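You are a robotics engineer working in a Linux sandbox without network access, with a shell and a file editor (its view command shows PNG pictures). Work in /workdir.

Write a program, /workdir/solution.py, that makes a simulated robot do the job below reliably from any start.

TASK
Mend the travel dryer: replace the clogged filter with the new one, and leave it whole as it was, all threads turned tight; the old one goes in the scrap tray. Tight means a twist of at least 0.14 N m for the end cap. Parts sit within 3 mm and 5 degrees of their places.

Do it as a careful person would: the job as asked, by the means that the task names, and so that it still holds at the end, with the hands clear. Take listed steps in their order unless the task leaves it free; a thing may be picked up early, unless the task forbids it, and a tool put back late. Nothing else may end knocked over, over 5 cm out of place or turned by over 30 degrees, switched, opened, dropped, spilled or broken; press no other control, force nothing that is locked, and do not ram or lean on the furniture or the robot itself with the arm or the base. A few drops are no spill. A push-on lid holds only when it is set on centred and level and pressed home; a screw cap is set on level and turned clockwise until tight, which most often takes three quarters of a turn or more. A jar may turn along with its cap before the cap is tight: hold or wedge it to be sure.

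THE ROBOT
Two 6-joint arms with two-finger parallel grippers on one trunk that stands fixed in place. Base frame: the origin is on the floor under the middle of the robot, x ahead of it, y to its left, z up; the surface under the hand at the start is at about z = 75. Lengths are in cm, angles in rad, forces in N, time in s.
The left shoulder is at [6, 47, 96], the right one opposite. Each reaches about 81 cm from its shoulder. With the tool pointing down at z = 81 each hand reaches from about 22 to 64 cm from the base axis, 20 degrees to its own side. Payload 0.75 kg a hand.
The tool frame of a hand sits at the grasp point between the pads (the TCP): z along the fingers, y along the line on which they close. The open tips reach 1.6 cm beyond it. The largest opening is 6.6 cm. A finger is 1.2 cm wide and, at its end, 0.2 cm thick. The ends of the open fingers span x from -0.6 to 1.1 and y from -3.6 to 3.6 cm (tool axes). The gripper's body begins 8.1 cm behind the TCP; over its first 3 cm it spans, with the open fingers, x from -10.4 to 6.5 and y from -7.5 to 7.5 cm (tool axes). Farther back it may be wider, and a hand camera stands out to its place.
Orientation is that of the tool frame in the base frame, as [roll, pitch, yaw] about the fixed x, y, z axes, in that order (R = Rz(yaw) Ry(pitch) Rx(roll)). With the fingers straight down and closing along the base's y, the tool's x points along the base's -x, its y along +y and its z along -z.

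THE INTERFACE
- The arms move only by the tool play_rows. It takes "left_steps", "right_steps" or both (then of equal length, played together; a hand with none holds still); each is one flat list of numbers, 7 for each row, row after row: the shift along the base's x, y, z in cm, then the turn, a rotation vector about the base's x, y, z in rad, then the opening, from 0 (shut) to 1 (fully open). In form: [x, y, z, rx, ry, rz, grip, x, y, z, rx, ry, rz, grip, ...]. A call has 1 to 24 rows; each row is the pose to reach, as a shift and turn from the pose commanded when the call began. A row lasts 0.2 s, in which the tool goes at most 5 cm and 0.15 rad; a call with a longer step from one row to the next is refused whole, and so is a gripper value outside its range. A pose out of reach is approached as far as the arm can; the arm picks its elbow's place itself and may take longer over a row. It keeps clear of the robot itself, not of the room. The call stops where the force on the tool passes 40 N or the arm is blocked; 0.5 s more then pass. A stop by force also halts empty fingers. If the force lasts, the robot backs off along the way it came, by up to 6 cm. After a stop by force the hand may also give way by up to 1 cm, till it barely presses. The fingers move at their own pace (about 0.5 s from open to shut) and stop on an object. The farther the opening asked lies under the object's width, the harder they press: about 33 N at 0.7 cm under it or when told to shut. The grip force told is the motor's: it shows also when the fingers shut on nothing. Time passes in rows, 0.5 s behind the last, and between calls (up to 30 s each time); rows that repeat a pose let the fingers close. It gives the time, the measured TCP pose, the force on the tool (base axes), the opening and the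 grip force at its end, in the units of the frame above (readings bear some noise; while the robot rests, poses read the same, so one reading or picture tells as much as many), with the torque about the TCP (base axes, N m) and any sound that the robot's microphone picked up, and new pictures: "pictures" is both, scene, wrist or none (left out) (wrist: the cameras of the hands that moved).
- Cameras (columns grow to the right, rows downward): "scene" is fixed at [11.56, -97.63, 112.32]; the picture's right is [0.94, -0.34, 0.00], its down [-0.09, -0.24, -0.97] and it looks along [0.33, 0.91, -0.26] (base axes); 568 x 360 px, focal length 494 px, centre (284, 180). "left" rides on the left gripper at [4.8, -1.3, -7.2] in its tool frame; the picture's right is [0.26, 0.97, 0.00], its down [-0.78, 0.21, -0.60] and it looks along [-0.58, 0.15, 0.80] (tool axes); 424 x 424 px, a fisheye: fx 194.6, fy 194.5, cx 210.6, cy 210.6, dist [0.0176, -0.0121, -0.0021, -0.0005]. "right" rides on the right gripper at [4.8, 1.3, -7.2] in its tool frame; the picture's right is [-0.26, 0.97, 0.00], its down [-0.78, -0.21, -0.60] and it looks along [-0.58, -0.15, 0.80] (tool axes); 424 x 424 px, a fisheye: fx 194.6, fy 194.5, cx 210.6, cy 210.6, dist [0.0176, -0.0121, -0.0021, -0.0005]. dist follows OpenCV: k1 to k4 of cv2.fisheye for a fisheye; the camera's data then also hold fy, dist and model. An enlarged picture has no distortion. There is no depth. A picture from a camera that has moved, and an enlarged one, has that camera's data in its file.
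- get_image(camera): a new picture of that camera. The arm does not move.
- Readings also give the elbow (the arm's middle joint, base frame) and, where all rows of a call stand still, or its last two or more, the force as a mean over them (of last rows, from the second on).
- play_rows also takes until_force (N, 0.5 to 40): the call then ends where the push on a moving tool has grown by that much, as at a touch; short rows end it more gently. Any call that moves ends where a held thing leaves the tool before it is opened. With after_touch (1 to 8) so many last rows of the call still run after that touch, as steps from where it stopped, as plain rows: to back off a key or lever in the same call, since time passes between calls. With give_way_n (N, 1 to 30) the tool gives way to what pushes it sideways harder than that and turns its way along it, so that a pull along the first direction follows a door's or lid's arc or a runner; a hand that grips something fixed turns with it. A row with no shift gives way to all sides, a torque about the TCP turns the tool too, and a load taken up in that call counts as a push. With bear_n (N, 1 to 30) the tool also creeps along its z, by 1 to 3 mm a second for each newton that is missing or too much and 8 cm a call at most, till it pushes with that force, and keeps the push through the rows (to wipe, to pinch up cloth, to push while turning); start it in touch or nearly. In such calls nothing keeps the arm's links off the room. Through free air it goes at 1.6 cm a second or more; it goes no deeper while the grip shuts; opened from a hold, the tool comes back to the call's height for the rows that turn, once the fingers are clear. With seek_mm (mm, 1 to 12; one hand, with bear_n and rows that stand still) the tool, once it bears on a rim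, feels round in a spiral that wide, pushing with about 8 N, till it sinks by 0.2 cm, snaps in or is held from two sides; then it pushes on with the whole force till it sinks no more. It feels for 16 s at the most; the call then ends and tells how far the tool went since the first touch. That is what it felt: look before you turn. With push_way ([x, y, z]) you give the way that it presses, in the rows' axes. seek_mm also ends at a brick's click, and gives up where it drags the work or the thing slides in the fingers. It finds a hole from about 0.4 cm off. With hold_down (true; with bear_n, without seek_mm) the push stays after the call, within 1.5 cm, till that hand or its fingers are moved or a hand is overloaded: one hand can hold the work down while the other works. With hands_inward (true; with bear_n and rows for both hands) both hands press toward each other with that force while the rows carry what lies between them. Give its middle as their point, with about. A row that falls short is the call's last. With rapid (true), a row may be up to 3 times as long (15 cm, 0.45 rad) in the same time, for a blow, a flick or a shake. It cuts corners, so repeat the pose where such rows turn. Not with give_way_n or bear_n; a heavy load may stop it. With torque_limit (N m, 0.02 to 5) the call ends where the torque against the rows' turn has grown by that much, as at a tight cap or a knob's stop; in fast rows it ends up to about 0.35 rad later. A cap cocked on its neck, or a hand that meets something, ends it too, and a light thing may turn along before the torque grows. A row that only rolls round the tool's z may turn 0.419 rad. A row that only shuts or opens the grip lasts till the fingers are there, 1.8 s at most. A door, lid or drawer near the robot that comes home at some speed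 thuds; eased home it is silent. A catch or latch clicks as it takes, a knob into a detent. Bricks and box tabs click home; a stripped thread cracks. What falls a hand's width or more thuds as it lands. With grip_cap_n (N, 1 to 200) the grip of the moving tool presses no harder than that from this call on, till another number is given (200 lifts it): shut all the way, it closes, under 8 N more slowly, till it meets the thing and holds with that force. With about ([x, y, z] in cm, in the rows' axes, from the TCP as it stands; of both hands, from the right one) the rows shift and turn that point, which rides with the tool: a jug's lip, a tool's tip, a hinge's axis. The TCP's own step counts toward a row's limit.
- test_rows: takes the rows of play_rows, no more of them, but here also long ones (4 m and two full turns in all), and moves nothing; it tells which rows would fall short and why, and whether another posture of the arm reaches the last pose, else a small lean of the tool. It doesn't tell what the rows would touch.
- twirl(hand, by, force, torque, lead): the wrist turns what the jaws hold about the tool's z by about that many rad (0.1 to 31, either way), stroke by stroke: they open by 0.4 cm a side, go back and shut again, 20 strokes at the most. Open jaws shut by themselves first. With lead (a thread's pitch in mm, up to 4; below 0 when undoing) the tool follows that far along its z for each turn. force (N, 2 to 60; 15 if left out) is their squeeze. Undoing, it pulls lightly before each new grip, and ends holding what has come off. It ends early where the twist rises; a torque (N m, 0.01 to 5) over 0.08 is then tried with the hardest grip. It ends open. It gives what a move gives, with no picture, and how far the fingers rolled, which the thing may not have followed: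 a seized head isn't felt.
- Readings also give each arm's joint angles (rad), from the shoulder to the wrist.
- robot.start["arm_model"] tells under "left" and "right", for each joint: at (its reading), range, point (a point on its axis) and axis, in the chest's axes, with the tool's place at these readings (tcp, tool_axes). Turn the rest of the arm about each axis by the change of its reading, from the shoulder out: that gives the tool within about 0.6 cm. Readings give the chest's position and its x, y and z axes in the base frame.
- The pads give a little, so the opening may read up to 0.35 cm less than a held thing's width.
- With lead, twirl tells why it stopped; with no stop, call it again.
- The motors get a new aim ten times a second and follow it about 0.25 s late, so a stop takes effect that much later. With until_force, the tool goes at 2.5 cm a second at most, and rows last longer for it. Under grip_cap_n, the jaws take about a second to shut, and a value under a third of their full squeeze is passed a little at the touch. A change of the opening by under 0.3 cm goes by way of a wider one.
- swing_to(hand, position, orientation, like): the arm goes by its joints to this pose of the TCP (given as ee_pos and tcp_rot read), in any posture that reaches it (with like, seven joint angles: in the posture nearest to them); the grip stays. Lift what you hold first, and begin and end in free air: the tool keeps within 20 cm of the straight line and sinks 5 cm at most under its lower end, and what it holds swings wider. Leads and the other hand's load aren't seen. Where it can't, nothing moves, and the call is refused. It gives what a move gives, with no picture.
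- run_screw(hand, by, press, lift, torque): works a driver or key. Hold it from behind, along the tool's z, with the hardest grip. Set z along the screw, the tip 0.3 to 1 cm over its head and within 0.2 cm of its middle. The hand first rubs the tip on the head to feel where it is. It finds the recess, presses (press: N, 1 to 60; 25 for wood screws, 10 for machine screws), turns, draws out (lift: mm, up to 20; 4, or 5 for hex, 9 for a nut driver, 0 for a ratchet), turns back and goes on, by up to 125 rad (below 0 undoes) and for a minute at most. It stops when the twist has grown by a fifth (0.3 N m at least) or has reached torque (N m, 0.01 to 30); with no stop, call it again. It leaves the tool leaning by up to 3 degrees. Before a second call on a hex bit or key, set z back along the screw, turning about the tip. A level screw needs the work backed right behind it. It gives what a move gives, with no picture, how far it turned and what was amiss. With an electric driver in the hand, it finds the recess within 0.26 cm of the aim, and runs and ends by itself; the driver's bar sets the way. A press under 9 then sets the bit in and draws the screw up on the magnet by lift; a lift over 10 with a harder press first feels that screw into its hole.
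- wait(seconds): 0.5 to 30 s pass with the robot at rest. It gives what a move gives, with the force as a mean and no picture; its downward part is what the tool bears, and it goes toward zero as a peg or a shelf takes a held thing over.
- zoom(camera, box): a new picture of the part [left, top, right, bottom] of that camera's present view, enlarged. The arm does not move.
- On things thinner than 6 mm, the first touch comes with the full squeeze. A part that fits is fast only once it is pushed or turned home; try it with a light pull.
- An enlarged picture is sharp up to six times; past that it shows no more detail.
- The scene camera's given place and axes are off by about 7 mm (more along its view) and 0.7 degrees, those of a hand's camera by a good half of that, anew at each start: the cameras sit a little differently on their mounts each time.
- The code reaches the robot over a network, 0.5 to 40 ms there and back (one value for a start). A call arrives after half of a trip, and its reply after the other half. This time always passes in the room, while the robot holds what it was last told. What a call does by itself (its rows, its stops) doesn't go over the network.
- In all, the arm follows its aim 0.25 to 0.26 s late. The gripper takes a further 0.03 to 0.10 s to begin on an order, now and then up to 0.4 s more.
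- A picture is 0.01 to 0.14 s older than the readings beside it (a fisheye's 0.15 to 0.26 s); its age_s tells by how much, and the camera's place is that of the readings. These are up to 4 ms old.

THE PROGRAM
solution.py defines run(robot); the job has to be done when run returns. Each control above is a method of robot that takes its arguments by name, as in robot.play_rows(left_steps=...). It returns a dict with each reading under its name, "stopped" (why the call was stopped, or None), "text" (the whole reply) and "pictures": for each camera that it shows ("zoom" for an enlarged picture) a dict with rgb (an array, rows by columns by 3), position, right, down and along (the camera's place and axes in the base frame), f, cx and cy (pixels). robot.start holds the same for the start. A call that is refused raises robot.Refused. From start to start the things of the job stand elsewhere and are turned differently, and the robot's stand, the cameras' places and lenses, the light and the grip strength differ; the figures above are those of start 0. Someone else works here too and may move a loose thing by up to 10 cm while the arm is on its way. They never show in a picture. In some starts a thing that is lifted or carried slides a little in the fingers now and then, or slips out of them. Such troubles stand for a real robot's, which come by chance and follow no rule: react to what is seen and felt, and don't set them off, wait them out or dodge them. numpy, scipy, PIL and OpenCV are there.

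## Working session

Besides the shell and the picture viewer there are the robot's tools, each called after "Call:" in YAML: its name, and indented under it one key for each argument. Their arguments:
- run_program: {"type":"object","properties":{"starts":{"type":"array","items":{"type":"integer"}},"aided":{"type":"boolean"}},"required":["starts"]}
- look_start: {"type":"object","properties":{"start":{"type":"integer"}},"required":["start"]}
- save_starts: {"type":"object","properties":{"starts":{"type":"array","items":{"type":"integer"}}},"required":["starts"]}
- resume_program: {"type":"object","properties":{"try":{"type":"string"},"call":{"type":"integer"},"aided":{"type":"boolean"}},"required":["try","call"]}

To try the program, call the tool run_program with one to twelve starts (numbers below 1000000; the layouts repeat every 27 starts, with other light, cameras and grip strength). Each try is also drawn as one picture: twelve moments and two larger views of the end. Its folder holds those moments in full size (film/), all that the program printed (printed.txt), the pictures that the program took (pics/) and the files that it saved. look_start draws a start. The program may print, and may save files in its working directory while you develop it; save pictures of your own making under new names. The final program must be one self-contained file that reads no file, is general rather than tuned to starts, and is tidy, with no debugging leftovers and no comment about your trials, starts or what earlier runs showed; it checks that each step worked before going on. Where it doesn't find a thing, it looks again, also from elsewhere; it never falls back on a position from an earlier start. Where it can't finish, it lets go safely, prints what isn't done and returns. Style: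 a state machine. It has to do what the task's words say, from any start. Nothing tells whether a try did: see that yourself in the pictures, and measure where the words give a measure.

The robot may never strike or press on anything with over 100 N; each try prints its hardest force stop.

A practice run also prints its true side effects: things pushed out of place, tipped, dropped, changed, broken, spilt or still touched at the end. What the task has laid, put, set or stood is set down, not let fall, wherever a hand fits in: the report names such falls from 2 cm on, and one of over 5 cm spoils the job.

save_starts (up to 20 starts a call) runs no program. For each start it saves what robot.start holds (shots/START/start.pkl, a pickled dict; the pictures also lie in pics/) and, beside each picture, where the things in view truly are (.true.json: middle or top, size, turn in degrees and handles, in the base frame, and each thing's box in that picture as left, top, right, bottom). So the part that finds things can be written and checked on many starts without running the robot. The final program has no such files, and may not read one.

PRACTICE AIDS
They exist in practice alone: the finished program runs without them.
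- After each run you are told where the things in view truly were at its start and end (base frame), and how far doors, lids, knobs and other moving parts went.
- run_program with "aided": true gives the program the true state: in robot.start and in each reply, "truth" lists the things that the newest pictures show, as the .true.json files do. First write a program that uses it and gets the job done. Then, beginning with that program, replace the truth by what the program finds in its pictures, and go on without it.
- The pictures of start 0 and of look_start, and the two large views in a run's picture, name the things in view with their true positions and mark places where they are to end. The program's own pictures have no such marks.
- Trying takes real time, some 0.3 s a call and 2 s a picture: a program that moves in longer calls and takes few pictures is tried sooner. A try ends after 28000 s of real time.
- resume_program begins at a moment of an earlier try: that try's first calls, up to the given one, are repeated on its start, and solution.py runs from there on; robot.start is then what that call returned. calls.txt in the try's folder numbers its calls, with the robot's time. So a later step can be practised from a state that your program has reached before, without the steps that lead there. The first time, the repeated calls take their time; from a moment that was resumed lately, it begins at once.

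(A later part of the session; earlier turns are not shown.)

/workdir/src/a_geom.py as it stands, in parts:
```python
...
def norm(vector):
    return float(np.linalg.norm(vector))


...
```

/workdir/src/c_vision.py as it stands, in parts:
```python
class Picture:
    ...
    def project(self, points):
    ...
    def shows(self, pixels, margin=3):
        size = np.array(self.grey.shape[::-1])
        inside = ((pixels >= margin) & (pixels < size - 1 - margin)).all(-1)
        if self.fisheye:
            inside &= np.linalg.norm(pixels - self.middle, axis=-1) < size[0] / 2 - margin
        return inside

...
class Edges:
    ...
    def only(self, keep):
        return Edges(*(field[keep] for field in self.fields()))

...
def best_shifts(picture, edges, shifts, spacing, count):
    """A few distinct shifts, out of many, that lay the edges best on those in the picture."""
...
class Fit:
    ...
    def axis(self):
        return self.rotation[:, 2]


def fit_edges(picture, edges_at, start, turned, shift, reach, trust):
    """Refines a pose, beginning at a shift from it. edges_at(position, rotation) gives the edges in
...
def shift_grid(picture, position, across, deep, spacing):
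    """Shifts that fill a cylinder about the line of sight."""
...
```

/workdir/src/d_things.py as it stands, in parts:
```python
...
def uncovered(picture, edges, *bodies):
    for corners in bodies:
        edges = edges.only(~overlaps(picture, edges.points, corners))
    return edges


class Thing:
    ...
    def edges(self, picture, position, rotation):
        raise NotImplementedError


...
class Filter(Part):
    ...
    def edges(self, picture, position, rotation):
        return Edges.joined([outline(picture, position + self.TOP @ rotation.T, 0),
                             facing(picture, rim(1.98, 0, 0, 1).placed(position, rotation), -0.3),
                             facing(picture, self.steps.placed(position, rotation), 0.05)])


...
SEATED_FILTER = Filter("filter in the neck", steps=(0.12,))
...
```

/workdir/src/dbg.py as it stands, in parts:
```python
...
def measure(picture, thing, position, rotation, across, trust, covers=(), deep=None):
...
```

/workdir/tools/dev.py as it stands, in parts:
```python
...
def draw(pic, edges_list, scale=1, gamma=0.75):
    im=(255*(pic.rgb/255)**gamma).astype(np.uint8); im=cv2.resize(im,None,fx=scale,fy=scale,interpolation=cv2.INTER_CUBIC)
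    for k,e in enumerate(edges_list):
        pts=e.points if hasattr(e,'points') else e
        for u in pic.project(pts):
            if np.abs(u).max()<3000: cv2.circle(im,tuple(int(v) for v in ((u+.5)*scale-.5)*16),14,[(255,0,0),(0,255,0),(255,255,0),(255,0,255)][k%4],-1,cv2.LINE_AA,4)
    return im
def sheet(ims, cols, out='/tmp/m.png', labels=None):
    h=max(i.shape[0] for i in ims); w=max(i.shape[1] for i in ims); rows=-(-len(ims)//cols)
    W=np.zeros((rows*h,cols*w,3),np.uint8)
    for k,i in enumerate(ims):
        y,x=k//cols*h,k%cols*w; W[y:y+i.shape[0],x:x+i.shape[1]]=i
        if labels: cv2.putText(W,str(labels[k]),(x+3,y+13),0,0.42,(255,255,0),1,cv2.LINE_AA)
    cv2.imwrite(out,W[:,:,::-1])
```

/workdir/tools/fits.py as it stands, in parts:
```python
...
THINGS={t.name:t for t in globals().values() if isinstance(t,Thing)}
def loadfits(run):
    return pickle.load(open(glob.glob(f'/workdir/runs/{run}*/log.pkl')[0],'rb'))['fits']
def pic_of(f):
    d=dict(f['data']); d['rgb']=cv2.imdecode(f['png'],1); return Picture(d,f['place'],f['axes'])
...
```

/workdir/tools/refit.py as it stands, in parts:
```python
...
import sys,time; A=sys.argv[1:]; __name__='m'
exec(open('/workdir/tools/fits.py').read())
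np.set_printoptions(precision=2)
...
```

```bash
cd /workdir; cat src/g_bench.py src/h_moves.py
```

```text
class Bench:
    """Both hands and what is known of the things on the table: ways, views and searches."""

    def __init__(self, robot):
        self.link = Link(robot)
        self.left, self.right = Hand(self.link, "left"), Hand(self.link, "right")
        self.neck, self.handle_yaw, self.tray = None, None, None
        self.on_table = {}

    def obstacles(self, hand, but=None):
        """Balls that fill what this hand must keep clear of."""
        other = self.right if hand is self.left else self.left
        balls = [np.column_stack(other.balls(other.position, other.rotation))]
        if self.neck is not None:
            balls += [[*self.neck - depth * UP, 3.2] for depth in (0.3, 3, 6, 9, 12)]
            balls += [[*self.neck - 19 * UP, 6.3]]
            balls += [[*self.neck - 4.5 * UP + out * heading(self.handle_yaw), 2.1] for out in (5, 7.5, 10, 12.3)]
        balls += [[*top - UP * part.height / 2, part.radius + 0.3]
                  for part, top in self.on_table.items() if part is not but]
        return np.vstack(balls)

    def clearance(self, hand, poses, but=None):
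        obstacles, least = self.obstacles(hand, but), math.inf
        for pose in poses:
            middles, radii = hand.balls(*pose)
            gaps = np.linalg.norm(middles[:, None] - obstacles[:, :3], axis=-1) - radii[:, None] - obstacles[:, 3]
            least = min(least, gaps.min())
        return least

    def travel(self, hand, position, rotation):
        """Goes to a pose by the lowest way that is clear."""
        start, goal = (hand.position, hand.rotation), (position, hand.eased(position, rotation))
        needed = min(3.0, self.clearance(hand, [start, goal]) - 0.3)
        for height in (0, 86, 92, 97, 101, 105, 109):
            way = [(at_height(place, height), hand.eased(at_height(place, height), turned))
                   for place, turned in (start, goal) if place[2] < height] + [goal]
            poses = [(a + part * (b - a), turn(part * turn_vector(after @ before.T)) @ before)
                     for (a, before), (b, after) in zip([start] + way, way) for part in np.linspace(0, 1, 16)]
            if self.clearance(hand, poses) > needed:
                break
        for pose in way:
            hand.move(*pose, within=1.0)

    def rest(self, hand):
        self.travel(hand, hand.rest_position, TOOL_DOWN)

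    def calibrate(self, hand):
        """Calibrates a camera, trying its fingers against several backgrounds."""
        for yaw, lean, out in ((0, 0.7, 0), (0, 1.0, 0), (-0.4, 0.85, 3), (0.4, 0.85, 3), (0, 0.5, 5)):
            hand.move(np.array([32.0 + out, 0.66 * hand.rest_position[1], 110.0]), pointing(yaw, lean), 1.5)
            if hand.eye.calibrate():
                return
        raise Trouble(f"the {hand.side} camera does not make out its fingers")

    def views(self, hand, target):
        """Takes the hand to one place after another from which it sees the table round a point."""
        side = math.copysign(1.0, hand.shoulder[1])
        for x, y, z in ((4, 6, 109), (8, 14, 108), (0, -3, 110), (4, 24, 108), (12, 4, 104)):
            position = np.array([min(max(target[0] + x, 28), 44), side * max(side * target[1] + y, 4), z])
            self.travel(hand, position, TOOL_DOWN)
            yield hand.eye.look()

    def find_dryer(self):
        hand = self.left
        for picture in self.views(hand, [31, 9] if self.neck is None else self.neck):
            for guess in DRYER.guesses(picture):
                fit = hand.see_dryer(*guess, 2.2, (0, -0.17, 0.17, -0.34, 0.34))
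                if fit and abs(fit.position[2] - TABLE - DRYER.height) < 2.5:
                    self.neck, self.handle_yaw = at_height(fit.position, TABLE + DRYER.height), bearing(fit.rotation[:, 0])
                    return
        raise Trouble("the dryer is not to be seen standing on the table")

    def topmost(self):
        """What is uppermost on the dryer; None if nothing sits there as it should."""
        hand = self.left
        for offset in ([2, 0, 8.0], [0, 3, 7.0]):
            self.travel(hand, self.neck + offset, TOOL_DOWN)
            picture = hand.picture_of(CAP.corners_at(self.neck + UP), 3.5)
            for thing in (CAP, CAGE, SEATED_FILTER, BORE):
                fit = hand.find(thing, self.neck + thing.seat * UP, 3.0, picture)
                if fit and -0.8 < fit.position[2] - self.neck[2] - thing.seat < (1.6 if thing is CAP else 0.8):
                    self.neck = at_height(fit.position, self.neck[2])
                    return thing
        return None

    def find_tray(self):
        hand = self.right
        for picture in self.views(hand, [35, -18] if self.tray is None else self.tray):
            if self.see_tray(picture):
                return
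        raise Trouble("the scrap tray is not to be seen")

    def see_tray(self, picture):
        for guess in TRAY.guesses(picture):
            fit = measure(picture, TRAY, *guess, 1.2, (1.5, 1.5, 1.0, 0.02, 0.02, 0.15), self.right.covers())
            if fit.share > TRAY.sure:
                self.tray = fit.position
                return True
        return False

    def spot_part(self, hand, picture, part):
        """Looks for a part that stands on the table in this picture."""
        others = [top for other, top in self.on_table.items() if other is not part]
        for middle, clearness in find_circles(picture, np.array([34, 16, TABLE + part.height]), 34, part.circle, 6):
            if clearness > 0.45 and 18 < middle[0] < 58 and apart(middle, self.neck) > 7:
                fit = hand.find(part, middle, 1.5)
                if fit and abs(fit.position[2] - middle[2]) < 2.0 and all(apart(fit.position, top) > 3 for top in others):
                    self.on_table[part] = at_height(fit.position, middle[2])
                    return True
        return False

    def find_part(self, part):
        for picture in self.views(self.left, self.on_table.get(part, self.neck + [2, 14, 0])):
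            if self.spot_part(self.left, picture, part):
                return
        raise Trouble(f"the {part.name} is not to be seen standing on the table")

    def free_spot(self):
        """The handiest place on the bare mat to the left of the dryer."""
        hand, ground = self.left, at_height(self.neck, TABLE)
        self.travel(hand, np.array([44.0, min(self.neck[1] + 19, 38.0), 102.0]), TOOL_DOWN)
        picture, grid = hand.eye.look(), level_grid([34, ground[1] + 18, TABLE], 24, 2)
        pixels = picture.project(grid)
        colours = picture.sample(pixels, cv2.GaussianBlur(picture.rgb, (0, 0), 1.0))
        grey = colours.mean(-1)
        mat = np.median(grey[np.linalg.norm(grid - ground - [2, 14, 0], axis=-1) < 9])
        strange = (grey > 1.7 * mat + 10) | (grey < 0.4 * mat) | (np.ptp(colours, axis=-1) > 0.3 * grey + 8)
        clutter = cv2.blur(np.float32(strange | ~picture.shows(pixels)), (21, 21), borderType=cv2.BORDER_REPLICATE)
        cost = 60 * clutter + 0.2 * np.linalg.norm(grid - ground - [0, 17, 0], axis=-1)
        too_near = [27.5 - grid[..., 0], grid[..., 0] - 41, ground[1] + 8 - grid[..., 1]]
        for place, distance in [(ground, 14.0)] + [(top, 9.5) for top in self.on_table.values()]:
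            too_near.append(distance - np.linalg.norm(grid[..., :2] - place[:2], axis=-1))
        cost += 2 * np.maximum(0, too_near).sum(0)
        return grid.reshape(-1, 3)[cost.argmin()]

    def grip_rotation(self, hand, part, top):
        """The most upright grip on a part that is within reach and clear of other things, and its clearance."""
        choices = []
        for lean in (0.0, 0.35, 0.55, 0.7, 0.85):
            for swivel in np.radians(np.arange(-84, 85, 12)):
                yaw = bearing(top - hand.shoulder) + swivel
                rotation = pointing(yaw, lean)
                poses = [(hand.grip_position(part, top, rotation) + height * UP, rotation) for height in (0, 3, 6)]
                if hand.stretch(*poses[1]) < hand.WRIST_REACH + 0.5:
                    room = min(2.0, self.clearance(hand, poses, part))
                    choices.append((room - 3 * lean - 0.4 * abs(swivel if lean else yaw), yaw, lean, room))
        if not choices:
            raise Trouble(f"the {part.name} is out of the {hand.side} hand's reach")
        _, yaw, lean, room = max(choices)
        return pointing(yaw, lean), room


class Worker(Bench):
    """The moves that the job is made of."""

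    PITCH = 0.3
    STROKE = 2.85

    def __init__(self, robot):
        super().__init__(robot)
        self.holding, self.way_back = False, []
        self.neck_height, self.level_at_neck = TABLE + DRYER.height, LEVEL

    def hold_poses(self, rotation_in_handle):
        """The right hand's poses far from the handle, near it and on it."""
        frame = turn(UP * self.handle_yaw)
        rotation, above = frame @ rotation_in_handle, frame @ np.cross([1, 0, 0], -rotation_in_handle[:, 1])
        grip = self.neck + frame @ [11.3, 0, -DRYER.HANDLE_DEPTH] + 0.3 * above
        return [(grip + back * frame[:, 0] + up * above, rotation) for back, up in ((7, 9), (2, 6), (0, 0))]

    def hold_grip(self):
        """A grip on the handle that the right arm reaches, and the arm's posture in front of it."""
        hand = self.right
        for lean, roll in ((1.15, 0), (1.15, 0.3), (1.15, -0.3), (1.1, 0.55), (1.1, -0.55), (1.0, 0.8), (1.0, -0.8)):
            grip = turn([roll, 0, 0]) @ pointing(math.pi, lean)
            poses = self.hold_poses(grip)
            postures = [hand.posture(*poses[0], wrist)
                        for wrist in ((0, -0.8), (1.2, -0.8), (-1.2, -0.8), (1.2, 1), (-1.2, 1))]
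            postures = [angles for angles in postures if angles is not None and abs(angles[5]) < 2.4]
            if postures and all(hand.stretch(*pose) < hand.WRIST_REACH for pose in poses):
                return grip, min(postures, key=lambda angles: norm(angles - hand.angles))
        raise Trouble("the handle is out of the right hand's reach")

    def hold(self):
        """The right hand takes the handle's end, well away from the switch."""
        hand = self.right
        if self.holding:
            return
        if self.left.position[1] < self.neck[1] + 13:
            self.rest(self.left)
        self.rest(hand)
        grip, posture = self.hold_grip()
        hand.swing_to(*self.hold_poses(grip)[0], posture)
        self.way_back = self.hold_poses(grip)[:1]
        for step, across, yaws in ((0, 3.0, (0, -0.15, 0.15)), (1, 1.0, (0,))):
            hand.move(*self.hold_poses(grip)[step], within=0.6)
            fit = hand.see_dryer(self.neck, turn(UP * self.handle_yaw), across, yaws)
            if not fit:
                raise Trouble("the handle is not in front of the right hand")
            self.neck, self.handle_yaw = hand.level_by(fit, 0.5 if step else 1.0), bearing(fit.rotation[:, 0])
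        self.way_back = self.hold_poses(grip)[1::-1]
        hand.move(*self.hold_poses(grip)[2], within=0.15, pace=1.0, tries=3)
        hand.set_opening(0, grip_cap_n=200)
        self.holding, self.neck = True, at_height(self.neck, self.neck_height)
        if not 2.7 < hand.opening < 3.7:
            raise Trouble("the right hand did not get hold of the handle")

    def release(self):
        hand = self.right
        if self.way_back:
            hand.set_opening(FULL_OPENING)
            self.holding = False
            while self.way_back:
                hand.move(*self.way_back.pop(0), within=1.0, pace=1.5)
            hand.swing_to(hand.rest_position, TOOL_DOWN, hand.posture(hand.rest_position, TOOL_DOWN))

    def come_over(self, hand, part, top):
        """Brings the open hand over a part; returns its top, None if it isn't there, and the grip's rotation."""
        rotation, room = self.grip_rotation(hand, part, top)
        if room < 1.0 and self.holding and top[2] < TABLE + 8:
            self.rest(hand)
            self.release()
            rotation, _ = self.grip_rotation(hand, part, top)
        self.travel(hand, hand.grip_position(part, top, rotation) + (part.bite + 4.5) * UP, rotation)
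        fit = hand.find(part, top, 4.0)
        return (hand.level_by(fit) if fit else None), rotation

    def grip_on_dryer(self, hand, part, showing):
        top, rotation = self.come_over(hand, showing, self.neck + part.seat * UP)
        if top is None:
            raise Trouble(f"the {part.name} is not where it was")
        top = hand.close_in(showing, top, rotation)
        self.neck = top - part.seat * UP
        hand.clasp(part, top)

    def lift_from_table(self, part):
        hand = self.left
        for look_round in (part not in self.on_table, True, True):
            if look_round:
                self.find_part(part)
            top, rotation = self.come_over(hand, part, self.on_table[part])
            if top is not None:
                break
        else:
            raise Trouble(f"the {part.name} is not where it was seen")
        self.on_table[part] = top
        hand.clasp(part, hand.close_in(part, top, rotation))
        del self.on_table[part]
        hand.glide(hand.position + 3.5 * UP, rotation, pace=1.0, settle=1)

    def set_down(self, hand, foot, rotation):
        """Stands the load on a surface; returns where its top is then."""
        self.travel(hand, *hand.pose_for_load(foot + 4.0 * UP, rotation))
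        hand.check_load()
        hand.move(*hand.pose_for_load(foot + 1.3 * UP, rotation), within=0.4, pace=1.0)
        hand.bear_down(4)
        top = hand.load_pose()[0]
        hand.let_go()
        return top

    def park(self):
        hand, part, foot = self.left, self.left.load, self.free_spot()
        rotation, _ = self.grip_rotation(hand, part, foot + part.height * UP)
        self.on_table[part] = self.set_down(hand, foot, rotation)

    def look_at_neck(self, showing=None):
        """Sees the left hand's load and the neck in one picture; returns the way from the neck to the load's foot."""
        hand = self.left
        picture = hand.picture_of(np.vstack([hand.load.corners_at(*hand.load_pose()), COLLAR.corners_at(self.neck)]), 0.3)
        if not hand.check_load(picture, showing):
            raise Trouble(f"the {hand.load.name} does not lie in the fingers as it should")
        fit = measure(picture, COLLAR, self.neck, LEVEL, 0.8, (1, 1, 0.02, 1e-4, 1e-4, 1e-4), hand.covers(), 0)
        if fit.share < COLLAR.sure:
            raise Trouble("the dryer's neck is not to be seen")
        self.neck = at_height(fit.position, self.neck_height)
        return hand.load_foot() - self.neck

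    def line_up(self, height, within):
        """Brings the load's foot onto the dryer's axis, this high over the neck."""
        hand = self.left
        for _ in range(4):
            hand.glide(*hand.pose_for_load(self.neck + height * UP, TOOL_DOWN), pace=0.8)
            if norm(self.look_at_neck()[:2]) < within:
                return

    def put_on_dryer(self, beneath, showing):
        """Sets the left hand's load on the dryer, whose topmost part is `beneath`."""
        hand, part = self.left, self.left.load
        self.hold()
        self.travel(hand, *hand.pose_for_load(self.neck + [4.5, 0, beneath.seat + 4.0], TOOL_DOWN))
        hand.correction = self.level_at_neck
        fit = hand.find(beneath, self.neck + beneath.seat * UP, 3.5)
        if not fit:
            raise Trouble(f"the {beneath.name} is not where it was")
        self.neck = at_height(fit.position, self.neck_height)
        hand.check_load()
        self.line_up(beneath.seat + 1.2, 0.2 if beneath.seat > part.entry else 0.8)
        for _ in range(4):
            self.line_up(part.entry + 0.4, 0.11)
            hand.glide(*hand.pose_for_load(self.neck + (part.entry - 0.8) * UP, TOOL_DOWN), pace=0.15)
            if self.look_at_neck(showing)[2] < part.entry - 0.15 and degrees_between(hand.load_pose()[1][:, 2], UP) < 5:
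                hand.bear_down(5)
                return
            hand.glide(hand.position + UP, hand.rotation, pace=0.4)
        raise Trouble(f"the {part.name} does not go into its place")

    def check_seat(self, part):
        """Looks whether the topmost part sits level and all the way down."""
        fit = self.left.see(part, self.neck + part.seat * UP, tilt=0.15)
        if not fit or degrees_between(fit.axis, UP) > 4.5 or fit.position[2] - self.neck_height - part.seat > 0.28:
            raise Trouble(f"the {part.name} does not sit right")

    def take_cap(self, top, angle):
        """Grips the cap on the dryer with the wrist rolled to this angle."""
        hand = self.left
        hand.roll_to(angle)
        hand.clasp(CAP, hand.close_in(CAP, top, hand.upright()))

    def turn_cap(self, by, **options):
        """Turns the held cap counterclockwise, following its thread; False if the turn was stopped."""
        hand = self.left
        position, rotation = hand.position, hand.upright()
        for angle in np.linspace(0, by, math.ceil(abs(by) / 1.45) + 1)[1:]:
            rise = self.PITCH * angle / (2 * math.pi)
            if hand.glide(position + rise * UP, turn(angle * UP) @ rotation, settle=1, **options)["stopped"]:
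                return False
        return True

    def cap_comes_off(self):
        """Lifts the cap a little and looks whether the dryer stays behind."""
        hand, start = self.left, self.left.position
        hand.glide(start + 1.0 * UP, hand.rotation, pace=0.2)
        picture = hand.picture_of(COLLAR.corners_at(self.neck), 0.8)
        fit = measure(picture, COLLAR, self.neck + 0.3 * UP, LEVEL, 0.8, (1, 1, 1, 1e-4, 1e-4, 1e-4), hand.covers())
        if fit.share > COLLAR.sure and hand.load_pose()[0][2] - fit.position[2] > CAP.seat + 1.1:
            return True
        hand.glide(start, hand.rotation, pace=0.2)
        return False
```

```bash
cd /workdir; cat src/i_job.py src/dbg.py /tmp/e20.py tools/b.sh
```

```text
class Job(Worker):
    """The state machine. Each state does one step, checks it, and names the next."""

    def __init__(self, robot):
        super().__init__(robot)
        self.scrapped = False

    def prepare(self):
        self.calibrate(self.right)
        self.rest(self.right)
        self.calibrate(self.left)
        return self.take_stock

    def take_stock(self):
        """Looks how far the dryer is taken apart, and goes on from there."""
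        self.find_dryer()
        if not self.scrapped and NEW_FILTER not in self.on_table:
            self.find_part(NEW_FILTER)
        topmost = self.topmost()
        if topmost is None:
            raise Trouble("something lies askew on the dryer")
        if self.scrapped:
            return {BORE: self.insert_new_filter, SEATED_FILTER: self.put_cage_back,
                    CAGE: self.put_cap_back, CAP: self.tighten_cap}[topmost]
        return {CAP: self.unscrew_cap, CAGE: self.remove_cage, SEATED_FILTER: self.scrap_old_filter}[topmost]

    def unscrew_cap(self):
        hand = self.left
        self.hold()
        top, _ = self.come_over(hand, CAP, self.neck + CAP.seat * UP)
        if top is None:
            raise Trouble("the end cap is not where it was")
        self.neck = at_height(top, self.neck_height)
        for stroke in range(1, 7):
            self.take_cap(top, -self.STROKE)
            self.turn_cap(2 * self.STROKE)
            top = hand.load_pose()[0]
            if stroke >= 3 and self.cap_comes_off():
                hand.glide(hand.position + 3.5 * UP, hand.rotation, pace=0.5)
                hand.roll_to(0.9)
                self.park()
                return self.remove_cage
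            hand.let_go()
        raise Trouble("the end cap does not come off")

    def remove_cage(self):
        hand = self.left
        self.hold()
        self.grip_on_dryer(hand, CAGE, CAGE)
        self.neck_height, self.level_at_neck = self.neck[2], hand.correction
        hand.glide(hand.position + 3.3 * UP, hand.rotation, pace=0.4)
        self.park()
        return self.scrap_old_filter

    def scrap_old_filter(self):
        hand = self.right
        self.rest(self.left)
        self.release()
        self.find_tray()
        self.grip_on_dryer(hand, OLD_FILTER, SEATED_FILTER)
        hand.glide(hand.position + 3.3 * UP, hand.rotation, pace=0.4)
        hand.check_load()
        rotation = turn(UP * wrap(1.6 - bearing(-hand.rotation[:, 0]))) @ hand.rotation
        self.travel(hand, *hand.pose_for_load(self.tray + 8.0 * UP, rotation))
        if not self.see_tray(hand.eye.look()):
            self.find_tray()
        self.set_down(hand, self.tray, rotation)
        self.scrapped = True
        self.rest(hand)
        return self.insert_new_filter

    def insert_new_filter(self):
        self.lift_from_table(NEW_FILTER)
        self.put_on_dryer(BORE, SEATED_FILTER)
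        self.left.let_go()
        self.check_seat(SEATED_FILTER)
        return self.put_cage_back

    def put_cage_back(self):
        self.lift_from_table(CAGE)
        self.put_on_dryer(SEATED_FILTER, CAGE)
        self.left.let_go()
        self.check_seat(CAGE)
        return self.put_cap_back

    def put_cap_back(self):
        self.lift_from_table(CAP)
        self.put_on_dryer(CAGE, CAP)
        return self.tighten_cap

    def tighten_cap(self):
        hand = self.left
        for _ in range(5):
            if not self.turn_cap(-hand.angles[5] - self.STROKE, torque_limit=0.15):
                break
            top = hand.load_pose()[0]
            hand.let_go()
            self.take_cap(top, self.STROKE)
        hand.let_go()
        hand.roll_to(0.9)
        self.check_seat(CAP)
        return self.finish

    def finish(self):
        self.rest(self.left)
        self.release()

    def work(self):
        state = self.prepare
        while state:
            state = state()


def run(robot):
    Job(robot).work()


import pickle, traceback, time as _time
np.set_printoptions(precision=2, suppress=True, linewidth=200)
LOG, FITS, LINKS, REAL = [], [], [], []
_call = Link.call
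def _said(reply):
    return " | ".join(l for l in reply["text"].split("\n") if l and not l.startswith(("left_", "right_", "chest", "time", "left joints", "right joints")))
def _logged(self, control, **kw):
    if not LINKS: LINKS.append(self)
    t0 = _time.time(); out = _call(self, control, **kw); REAL.append((control, _time.time() - t0, self.readings["time"]))
    LOG.append((len(LOG) + 1, control, kw, {k: v for k, v in self.readings.items() if k not in ("pictures", "arm_model")}))
    opts = {k: v for k, v in kw.items() if not k.endswith("_steps")}
    if control == "swing_to" or (control == "play_rows" and (opts or out["stopped"])):
        s = kw.get("hand") or ("left" if "left_steps" in kw else "right"); r = self.readings
        print(f"    #{len(LOG)} t={r['time']:.0f} {s[0]} {opts if control == 'play_rows' else control} p={np.array(r[s + '_ee_pos'])} F={r[s + '_force']} T={r[s + '_torque']} w={r[s + '_gripper_width']} gf={r[s + '_gripper_force']} j6={r[s + '_joint angles'][6]} {_said(out)[:330]}")
    return out
Link.call = _logged
def truth(name):
    for t in LINKS[0].readings.get("truth", []):
        if t["name"] == name and "centre" in t: return t
_measure = measure
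def measure(picture, thing, position, rotation, across, trust, covers=(), deep=None):
    fit = _measure(picture, thing, position, rotation, across, trust, covers, deep)
    t = truth({"dryer": "cordless travel dryer", "empty neck": "cordless travel dryer", "dryer's neck": "cordless travel dryer", "filter in the neck": "new filter"}.get(thing.name, thing.name))
    extra = f"true {t['centre']} y{t['yaw']:.0f} t{t['tilt']}" if t else ""
    print(f"  #{len(LOG)} see {thing.name}: {fit.position} d={fit.position - position} tilt={np.degrees(fit.axis[:2]).round(1)} share={fit.share:.2f}" + (f" yaw={math.degrees(bearing(fit.rotation[:, 0])):.0f}" if thing is DRYER else ""), extra)
    ok, jpg = cv2.imencode(".png", np.asarray(picture.data["rgb"], np.uint8))
    FITS.append(dict(n=len(LOG), png=jpg, data={k: v for k, v in picture.data.items() if k != "rgb"}, place=picture.place, axes=picture.axes, thing=thing.name,
                     args=(position, rotation, across, trust, list(covers), deep), fit=(fit.position, fit.rotation, fit.share), truth=t))
    return fit
def _trace(cls, name, show=None):
    f = getattr(cls, name)
    def g(self, *a, **k):
        print(f"{name} #{len(LOG)} t={LINKS[0].readings['time'] if LINKS else 0:.0f}", *[getattr(x, "name", getattr(x, "side", "")) for x in a if hasattr(x, "name") or hasattr(x, "side")])
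        if show is None and isinstance(self, Job): STATES.append((len(LOG), name, _snapshot(self)))
        return f(self, *a, **k)
    g.__name__ = name; g.__doc__ = f.__doc__
    setattr(cls, name, g)
STATES = []
def _plain(v):
    if isinstance(v, Thing): return ("thing", v.name)
    if isinstance(v, dict): return {_plain(k): _plain(x) for k, x in v.items()}
    if isinstance(v, list): return [_plain(x) for x in v]
    return v
def _back(v):
    if isinstance(v, tuple) and len(v) == 2 and isinstance(v[0], str) and v[0] == "thing": return {t.name: t for t in (CAP, CAGE, OLD_FILTER, NEW_FILTER, BORE, SEATED_FILTER)}[v[1]]
    if isinstance(v, dict): return {_back(k): _back(x) for k, x in v.items()}
    if isinstance(v, list): return [_back(x) for x in v]
    return v
def _snapshot(job):
    pick = lambda o, skip: _plain({k: v for k, v in vars(o).items() if k not in skip and not callable(v)})
    return copy.deepcopy(dict(job=pick(job, ("link", "left", "right")), **{h.side: (pick(h, ("link", "eye")), h.eye.place, h.eye.axes) for h in (job.left, job.right)}))
for _n in ("prepare", "take_stock", "unscrew_cap", "remove_cage", "scrap_old_filter", "insert_new_filter", "put_cage_back", "put_cap_back", "tighten_cap", "finish"): _trace(Job, _n)
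for _n in ("hold", "release", "park", "take_cap", "find_dryer", "find_part", "find_tray", "put_on_dryer"): _trace(Job, _n, 1)
_level = Hand.level_by
def _level_by(self, fit, gain=1.0):
    out = _level(self, fit, gain)
    if gain == 1: print("    lean", self.side, np.degrees(turn_vector(self.correction)).round(1), out)
    return out
Hand.level_by = _level_by
_cal = Eye.calibrate
def _calibrate(self):
    ok = _cal(self); print("  calibrate", self.arm.side, ok, self.place); return ok
Eye.calibrate = _calibrate
_check = Hand.check_load
def _check_load(self, *a):
    ok = _check(self, *a); print("    load", ok, self.load_position, np.degrees(self.load_rotation[:2, 2]).round(1), self.opening); return ok
Hand.check_load = _check_load
_neck = Job.look_at_neck
def _look_at_neck(self, *a):
    out = _neck(self, *a); print("    off", out, np.degrees(self.left.load_pose()[1][:2, 2]).round(1), "F", self.left.reading("force")); return out
Job.look_at_neck = _look_at_neck
RESUME = None
def run(robot):
    try:
        if RESUME:
            folder, state = RESUME; d = pickle.load(open(f"/workdir/runs/{folder}/log.pkl", "rb"))
            now = dict(robot.start); robot.start = d["start"]; job = Job(robot); job.link.readings.update(now); LINKS.append(job.link)
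            snap = [s for n, name, s in d["states"] if name == state][0]; vars(job).update(_back(snap["job"]))
            for h in (job.left, job.right): vars(h).update(_back(snap[h.side][0])); h.eye.place, h.eye.axes = snap[h.side][1:]
            experiment(job, state)
        else:
            Job(robot).work()
    except Exception:
        print(traceback.format_exc()[-900:])
    print("cpu", round(_time.process_time()), "calls", len(LOG))
    pickle.dump(dict(log=LOG, fits=FITS, real=REAL, states=STATES, start=robot.start), open("log.pkl", "wb"))
def experiment(job, state):
    state = getattr(job, state)
    while state: state = state()
RESUME = ("018_start4", "insert_new_filter")
def experiment(job, state):
    hand = job.left; job.holding = True; job.neck = np.array([31.2, 9.5, 91.65]); hand.grip = 0; job.right.grip = 0; job.scrapped = True
    job.way_back = job.hold_poses(turn(-UP * job.handle_yaw) @ job.right.rotation)[1::-1]
    job.neck_height = 91.65; job.level_at_neck = hand.correction = turn(np.radians([0.3, -0.6, 0])); hand.load = NEW_FILTER; del job.on_table[NEW_FILTER]
    hand.load_position, hand.load_rotation = np.array([0, 0, 0.4]), hand.rotation.T
    hand.set_opening(0, grip_cap_n=24)
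    job.put_on_dryer(BORE, SEATED_FILTER); hand.let_go(); job.check_seat(SEATED_FILTER)
    job.put_cage_back(); job.put_cap_back()
    STATES.append((len(LOG), "tighten_cap", _snapshot(job)))
    for _ in range(5):
        if not job.turn_cap(-hand.angles[5] - job.STROKE, torque_limit=0.12): break
        top = hand.load_pose()[0]; hand.let_go(); job.take_cap(top, job.STROKE)
    STATES.append((len(LOG), "finish", _snapshot(job)))
    for k in range(4):
        hand.stand(2); print(hand.angles[5], hand.reading("torque"), truth("end cap"))
    hand.let_go(); hand.see(CAP, job.neck + CAP.seat * UP)
#!/bin/bash
# build an experiment: b.sh exp_file
cd /workdir; cat src/[a-z]_*.py src/dbg.py "$@" > solution.py; python3 -m py_compile solution.py
```

```bash
cd /workdir; ls runs | tail -5; cat runs/020*/printed.txt | cut -c1-260; cat tools/fits.py; python3 tools/fits.py 020 1 800 15
```

```text
017_start3
017_start9
018_start4
019_start4
020_start4
    #1 t=309 l {'grip_cap_n': 24} p=[37.51 31.89 80.97] F=[2.6, -1.2, -1.3] T=[0.09, 0.08, -0.16] w=4.03 gf=24.3 j6=0.353 
put_on_dryer #1 t=309 empty neck filter in the neck
hold #1 t=309
  #4 see empty neck: [30.89  9.17 91.73] d=[0.06 0.05 0.08] tilt=[0.6 2.1] share=1.00 true [32.4, 6.0, 83.4] y-66 t0
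  #5 see new filter: [35.85  9.36 98.39] d=[-0.07 -0.02  0.05] tilt=[-0.1 -1.3] share=0.87 true [35.7, 9.3, 97.1] y54 t1
    load True [ 0.07 -0.02  0.36] [ 2.  -0.8] 4.03
  #7 see new filter: [31.19  9.14 95.61] d=[-0.  0.  0.] tilt=[-0.7 -0.2] share=0.80 true [31.1, 9.1, 94.3] y54 t1
    load True [ 0.07 -0.01  0.35] [ 2.  -0.8] 4.03
  #7 see dryer's neck: [30.85  9.6  91.65] d=[-0.03  0.42 -0.  ] tilt=[-0.  0.] share=1.00 true [32.4, 6.0, 83.4] y-66 t0
    off [ 0.37 -0.44  0.96] [-0.7 -0.2] F [ 5.3 -6.3  1.1]
  #9 see new filter: [30.78  9.74 95.16] d=[-0.    0.    0.01] tilt=[ 0.7 -0.1] share=0.82 true [30.6, 9.7, 93.8] y55 t1
    load True [ 0.07 -0.01  0.35] [ 2.  -0.8] 4.03
  #9 see dryer's neck: [30.83  9.78 91.65] d=[-0.02  0.18  0.  ] tilt=[0. 0.] share=1.00 true [32.4, 6.0, 83.4] y-66 t0
    off [-0.08 -0.03  0.51] [ 0.7 -0.1] F [ 0.3 -0.1 -1.4]
  #11 see filter in the neck: [30.87  9.64 94.17] d=[ 0.   -0.   -0.01] tilt=[-0.4  0.6] share=0.81 true [30.7, 9.5, 92.8] y55 t1
    load True [ 0.07 -0.02  0.35] [ 2.1 -0.7] 4.03
  #11 see dryer's neck: [30.88  9.65 91.65] d=[ 0.05 -0.13  0.  ] tilt=[0. 0.] share=1.00 true [32.4, 6.0, 83.4] y-66 t0
    off [ 0.01 -0.05 -0.48] [-0.4  0.6] F [ 2.9 -4.8  0.8]
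    #12 t=326 l {'bear_n': 5, 'push_way': [0, 0, -1]} p=[31.01  9.64 93.61] F=[-0.2, -0.1, 7.0] T=[0.08, 0.02, 0.0] w=4.03 gf=24.8 j6=0.946 
  #15 see filter in the neck: [30.64  9.63 93.09] d=[-0.24 -0.03 -0.16] tilt=[-17.6   0.9] share=0.36 true [30.8, 9.5, 91.9] y54 t0
Traceback (most recent call last):
  File "solution.py", line 1432, in run
    experiment(job, state)
    ~~~~~~~~~~^^^^^^^^^^^^
  File "solution.py", line 1449, in experiment
    job.put_on_dryer(BORE, SEATED_FILTER); hand.let_go(); job.check_seat(SEATED_FILTER)
                                                          ~~~~~~~~~~~~~~^^^^^^^^^^^^^^^
  File "solution.py", line 1206, in check_seat
    raise Trouble(f"the {part.name} does not sit right")
<run_path>.Trouble: the filter in the neck does not sit right

cpu 5 calls 15
#!/usr/bin/env python3
"""fits.py run cols size n1 n2 ... [-r] : draws logged fits (index by call number); -r raw without overlay; -f refit with the present code"""
exec(open('/workdir/tools/dev.py').read())
THINGS={t.name:t for t in globals().values() if isinstance(t,Thing)}
def loadfits(run):
    return pickle.load(open(glob.glob(f'/workdir/runs/{run}*/log.pkl')[0],'rb'))['fits']
def pic_of(f):
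    d=dict(f['data']); d['rgb']=cv2.imdecode(f['png'],1); return Picture(d,f['place'],f['axes'])
if __name__=='__main__':
    a=sys.argv[1:]; raw='-r' in a; refit='-f' in a; a=[x for x in a if x[0]!='-']
    F=loadfits(a[0]); cols=int(a[1]); size=int(a[2]); ims=[]; lab=[]
    for n in a[3:]:
        for f in F:
            if f['n']==int(n):
                p=pic_of(f); th=THINGS[f['thing']]; pos,rot,sh=f['fit']
                if refit:
                    r=measure(p,th,*f['args']); pos,rot,sh=r.position,r.rotation,r.share
                e=uncovered(p,th.edges(p,pos,rot),*f['args'][4])
                ims.append(draw(p,[] if raw else [e],size/p.rgb.shape[1])); lab.append(f"{n} {f['thing']} {sh:.2f} {np.degrees(rot[:2,2]).round(1)}")
    sheet(ims,cols,labels=lab)
```

View /tmp/m.png

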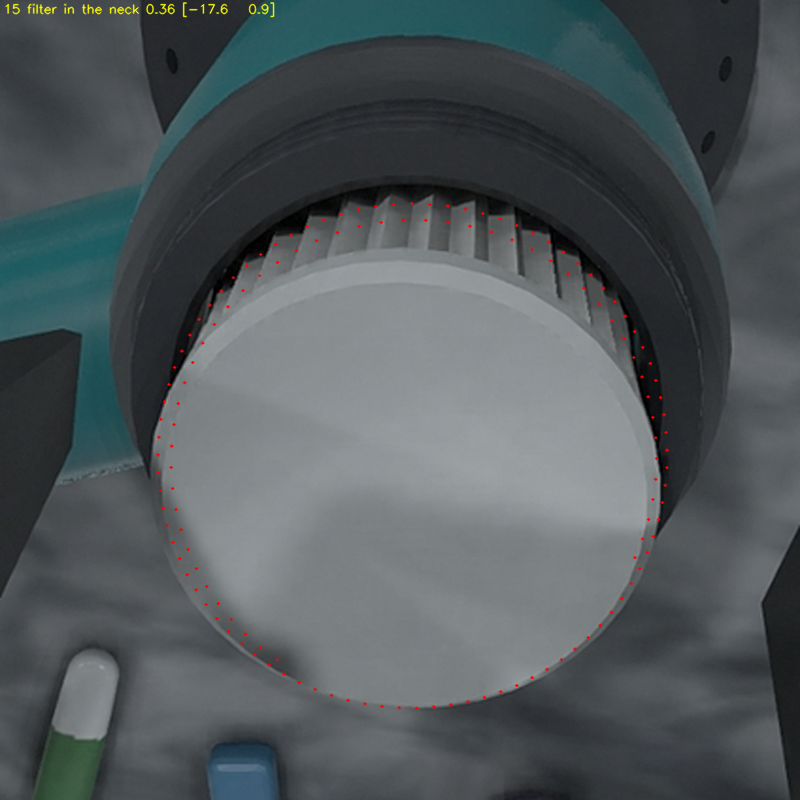

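```bash
cd /workdir; cat tools/dev.py; cat tools/refit.py; cat > /tmp/t1.py <<'E'
exec(open('/workdir/tools/fits.py').read().split("if __name__")[0])
F=loadfits('020')
f=[f for f in F if f['n']==15][0]; p=pic_of(f); th=THINGS[f['thing']]
pos,rot,across,trust,covers,deep=f['args']
print(pos)
def edges_at(position, rotation):
    e = uncovered(p, th.edges(p, position, rotation), *covers)
    return e.only(p.shows(p.project(e.points)))
sh=shift_grid(p,pos,across,across,0.1)
for s in best_shifts(p,edges_at(pos,rot),sh,0.1,8):
    for t in (0.02,0.04,0.15):
        r=fit_edges(p,edges_at,pos,rot,s,0.15,(1,1,1,t,t,1e-4))
        print(s.round(2),t,(r.position-pos).round(2),np.degrees(r.axis[:2]).round(1),round(r.share,2),round(r.merit,2))
E
python3 /tmp/t1.py
```

```text
import glob, json, pickle, sys
for _f in sorted(glob.glob('/workdir/src/[a-z]_*.py')): exec(compile(open(_f).read(), _f, 'exec'), globals())
np.set_printoptions(precision=3, suppress=True, linewidth=200)
def loadpic(f):
    d=json.load(open(f[:-4]+'.json')); d={k:(np.array(v) if isinstance(v,list) else v) for k,v in d.items()}
    d['rgb']=cv2.imread(f)[:,:,::-1].copy(); return d
def rpose(r,n): return np.array(r[n+'_ee_pos']),Rotation.from_euler('xyz',r[n+'_tcp_rot']).as_matrix()
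def draw(pic, edges_list, scale=1, gamma=0.75):
    im=(255*(pic.rgb/255)**gamma).astype(np.uint8); im=cv2.resize(im,None,fx=scale,fy=scale,interpolation=cv2.INTER_CUBIC)
    for k,e in enumerate(edges_list):
        pts=e.points if hasattr(e,'points') else e
        for u in pic.project(pts):
            if np.abs(u).max()<3000: cv2.circle(im,tuple(int(v) for v in ((u+.5)*scale-.5)*16),14,[(255,0,0),(0,255,0),(255,255,0),(255,0,255)][k%4],-1,cv2.LINE_AA,4)
    return im
def sheet(ims, cols, out='/tmp/m.png', labels=None):
    h=max(i.shape[0] for i in ims); w=max(i.shape[1] for i in ims); rows=-(-len(ims)//cols)
    W=np.zeros((rows*h,cols*w,3),np.uint8)
    for k,i in enumerate(ims):
        y,x=k//cols*h,k%cols*w; W[y:y+i.shape[0],x:x+i.shape[1]]=i
        if labels: cv2.putText(W,str(labels[k]),(x+3,y+13),0,0.42,(255,255,0),1,cv2.LINE_AA)
    cv2.imwrite(out,W[:,:,::-1])
#!/usr/bin/env python3
"""refit.py run [name filter]"""
import sys,time; A=sys.argv[1:]; __name__='m'
exec(open('/workdir/tools/fits.py').read())
np.set_printoptions(precision=2)
for f in loadfits(A[0]):
    if len(A)<2 or A[1] in f['thing']:
        p=pic_of(f); th=THINGS[f['thing']]
        if A[0]=='018' and f['n'] in (141,144,147,204,222): th=SEATED_FILTER
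        t=time.time(); r=measure(p,th,*f['args'])
        print(f['n'],th.name,np.degrees(f['fit'][1][:2,2]).round(1),round(f['fit'][2],2),'-> d',r.position-f['fit'][0],np.degrees(r.axis[:2]).round(1),round(r.share,2),{k:round(v,1) for k,v in (r.shares or {}).items()},'m',round(r.merit,2),'t',round(time.time()-t,2))
[30.879  9.652 93.25 ]
[-0.16 -0.06 -0.1 ] 0.02 [-0.2  -0.09  0.05] [ 1.5 -1.5] 0.39 0.27
[-0.16 -0.06 -0.1 ] 0.04 [-0.21 -0.1   0.04] [ 1.4 -4. ] 0.25 0.21
[-0.16 -0.06 -0.1 ] 0.15 [-0.25 -0.1   0.02] [-1.6 -5.1] 0.26 0.24
[-0.34 -0.18  0.48] 0.02 [-0.24 -0.11  0.22] [-4.5 -0.9] 0.37 0.29
[-0.34 -0.18  0.48] 0.04 [-0.23 -0.11  0.11] [-8.3 -0.5] 0.33 0.28
[-0.34 -0.18  0.48] 0.15 [-0.23 -0.11  0.07] [-9.8 -0.7] 0.33 0.3
[-0.34  0.    0.15] 0.02 [-0.26 -0.05  0.03] [-2.2 -1.1] 0.26 0.23
[-0.34  0.    0.15] 0.04 [-0.27 -0.07  0.1 ] [-9.5 -1. ] 0.38 0.31
[-0.34  0.    0.15] 0.15 [-0.24 -0.03 -0.16] [-17.6   0.9] 0.36 0.32
[-0.12 -0.12  0.27] 0.02 [-0.04 -0.07  0.03] [-3.4 -0.1] 0.4 0.3
[-0.12 -0.12  0.27] 0.04 [-0.01 -0.05 -0.03] [-4.5  0.9] 0.34 0.29
[-0.12 -0.12  0.27] 0.15 [-0.01 -0.05 -0.05] [-4.7  1. ] 0.33 0.3
[-0.29 -0.05  0.52] 0.02 [-0.21 -0.1   0.24] [-3.2 -0.8] 0.42 0.35
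[-0.29 -0.05  0.52] 0.04 [-0.2  -0.06  0.14] [-5.6  1.6] 0.39 0.32
[-0.29 -0.05  0.52] 0.15 [-0.19 -0.06  0.12] [-6.2  1.8] 0.4 0.32
[-0.39 -0.12  0.11] 0.02 [-0.27 -0.1  -0.07] [-2.2 -1.9] 0.23 0.21
[-0.39 -0.12  0.11] 0.04 [-0.25 -0.11 -0.1 ] [-7.7 -5.7] 0.28 0.26
[-0.39 -0.12  0.11] 0.15 [-0.26 -0.1  -0.12] [-15.6  -5.4] 0.31 0.28
[-0.13  0.02 -0.42] 0.02 [-0.19 -0.03 -0.27] [-0.6 -0.8] 0.29 0.23
[-0.13  0.02 -0.42] 0.04 [-0.17 -0.04 -0.27] [-5.9 -3. ] 0.27 0.24
[-0.13  0.02 -0.42] 0.15 [-0.16 -0.05 -0.41] [-13.4  -7. ] 0.29 0.24
[-0.18 -0.1  -0.46] 0.02 [-0.27 -0.09 -0.07] [-1.5 -0.5] 0.25 0.22
[-0.18 -0.1  -0.46] 0.04 [-0.22 -0.08 -0.12] [-5.3 -2.5] 0.26 0.23
[-0.18 -0.1  -0.46] 0.15 [-0.2  -0.08 -0.24] [-10.5  -4.7] 0.29 0.25
```

```bash
cd /workdir; cat >> /tmp/t1.py <<'E'
print()
ims=[]
for s in ([0,0,0],[0.1,0,0],[0,0,0.15],[0.05,0,0.3]):
    for t in (0.02,0.15):
        r=fit_edges(p,edges_at,pos,rot,np.array(s),0.15,(1,1,1,t,t,1e-4))
        print(s,t,(r.position-pos).round(2),np.degrees(r.axis[:2]).round(1),round(r.share,2),round(r.merit,2),r.shares)
        if t==0.15: ims.append(draw(p,[edges_at(r.position,r.rotation)],1))
print(p.rgb.shape,p.focal,p.place)
ims[-1]=draw(p,[edges_at(pos,rot)],1)
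sheet(ims,2)
E
python3 /tmp/t1.py | tail -10
```

```text
[0, 0, 0] 0.02 [-0.03 -0.04  0.01] [-3.6  2. ] 0.32 0.29 {0: 0.37777777777777777, 1: 0.38095238095238093, 2: 0.06666666666666667}
[0, 0, 0] 0.15 [-0.02 -0.04 -0.03] [-4.1  2.1] 0.36 0.3 {0: 0.4111111111111111, 1: 0.4186046511627907, 2: 0.1}
[0.1, 0, 0] 0.02 [ 0.09 -0.05 -0.01] [ 0.2 -0.2] 0.84 0.62 {0: 0.8111111111111111, 1: 0.8333333333333334, 2: 0.9393939393939394}
[0.1, 0, 0] 0.15 [ 0.09 -0.05 -0.01] [ 0.3 -0.2] 0.84 0.61 {0: 0.8111111111111111, 1: 0.8333333333333334, 2: 0.9393939393939394}
[0, 0, 0.15] 0.02 [ 0.09 -0.05 -0.01] [ 0.3 -0.2] 0.84 0.61 {0: 0.8, 1: 0.8333333333333334, 2: 0.9393939393939394}
[0, 0, 0.15] 0.15 [ 0.09 -0.05 -0.01] [ 0.2 -0.2] 0.84 0.61 {0: 0.8111111111111111, 1: 0.8333333333333334, 2: 0.9393939393939394}
[0.05, 0, 0.3] 0.02 [ 0.09 -0.05 -0.01] [ 0.2 -0.2] 0.84 0.61 {0: 0.8, 1: 0.8333333333333334, 2: 0.9393939393939394}
[0.05, 0, 0.3] 0.15 [ 0.09 -0.05 -0.  ] [ 0.3 -0.2] 0.85 0.62 {0: 0.8111111111111111, 1: 0.8571428571428571, 2: 0.9393939393939394}
(424, 424, 3) [705.4 705.4] [ 25.52    8.702 102.715]
```

View /tmp/m.png

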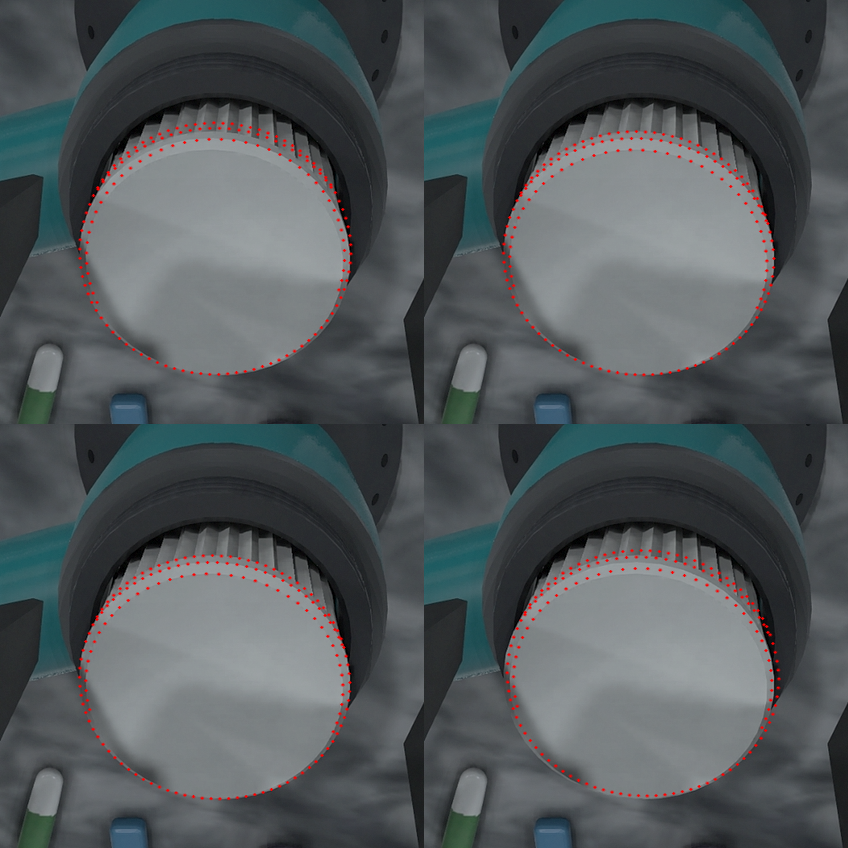

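```bash
cd /workdir; cat > tools/robust.py <<'E'
#!/usr/bin/env python3
"""robust.py: perturbs the expected pose of logged fits and counts how often measure finds the best-known one"""
import sys,time,collections; A=sys.argv[1:]; __name__='m'
exec(open('/workdir/tools/fits.py').read())
def cases(runs):
    for run_ in runs:
        for f in loadfits(run_):
            th=THINGS.get(f['thing'])
            if th is None or not isinstance(th,(Part,Bore)): continue
            if run_=='018' and f['n'] in (141,144,147,204,222): th=SEATED_FILTER
            yield run_,f,th
def evaluate(runs,every=1,n=4,names=None):
    rng=np.random.default_rng(0); tally=collections.defaultdict(lambda:[0,0,0.]); bad=[]
    for k,(run_,f,th) in enumerate(cases(runs)):
        if names and not any(x in th.name for x in names): continue
        if k%every and not (run_=='020' and f['n']==15): continue
        p=pic_of(f); pos,rot,across,trust,covers,deep=f['args']
        if run_=='020' and f['n']==15: pos=pos+[.09,-.05,0]
        elif f['fit'][2]>0.6: pos=f['fit'][0]
        t=time.time(); out=[measure(p,th,pos+(rng.uniform(-.6,.6,3)*across if i else 0),rot,across,trust,covers,deep) for i in range(n)]
        best=max(out,key=lambda r:r.merit); miss=sum(norm(r.position-best.position)>0.08 for r in out)
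        T=tally[th.name]; T[0]+=n; T[1]+=miss; T[2]+=time.time()-t
        if miss or best.share<0.6: bad.append((run_,f['n'],miss,round(best.share,2)))
    print({k:(v[0],v[1],round(v[2]/v[0],2)) for k,v in tally.items()}); print(bad)
if len(A) and A[0]=='go': evaluate(A[1].split(','),int(A[2]),names=A[3:])
E
time python3 tools/robust.py go 018,019,020 2
```

```text
{'end cap': (36, 0, 0.33), 'mesh cage': (36, 9, 0.33), 'filter in the neck': (16, 5, 0.32), 'clogged filter': (8, 0, 0.36), 'new filter': (16, 0, 0.34), 'empty neck': (8, 0, 0.24)}
[('018', 114, 1, 0.73), ('018', 121, 1, 0.9), ('018', 222, 2, 0.62), ('018', 238, 3, 0.43), ('018', 257, 2, 0.5), ('018', 257, 2, 0.49), ('020', 15, 3, 0.84)]
real	0m41.074s
user	0m40.538s
sys	0m0.828s
```

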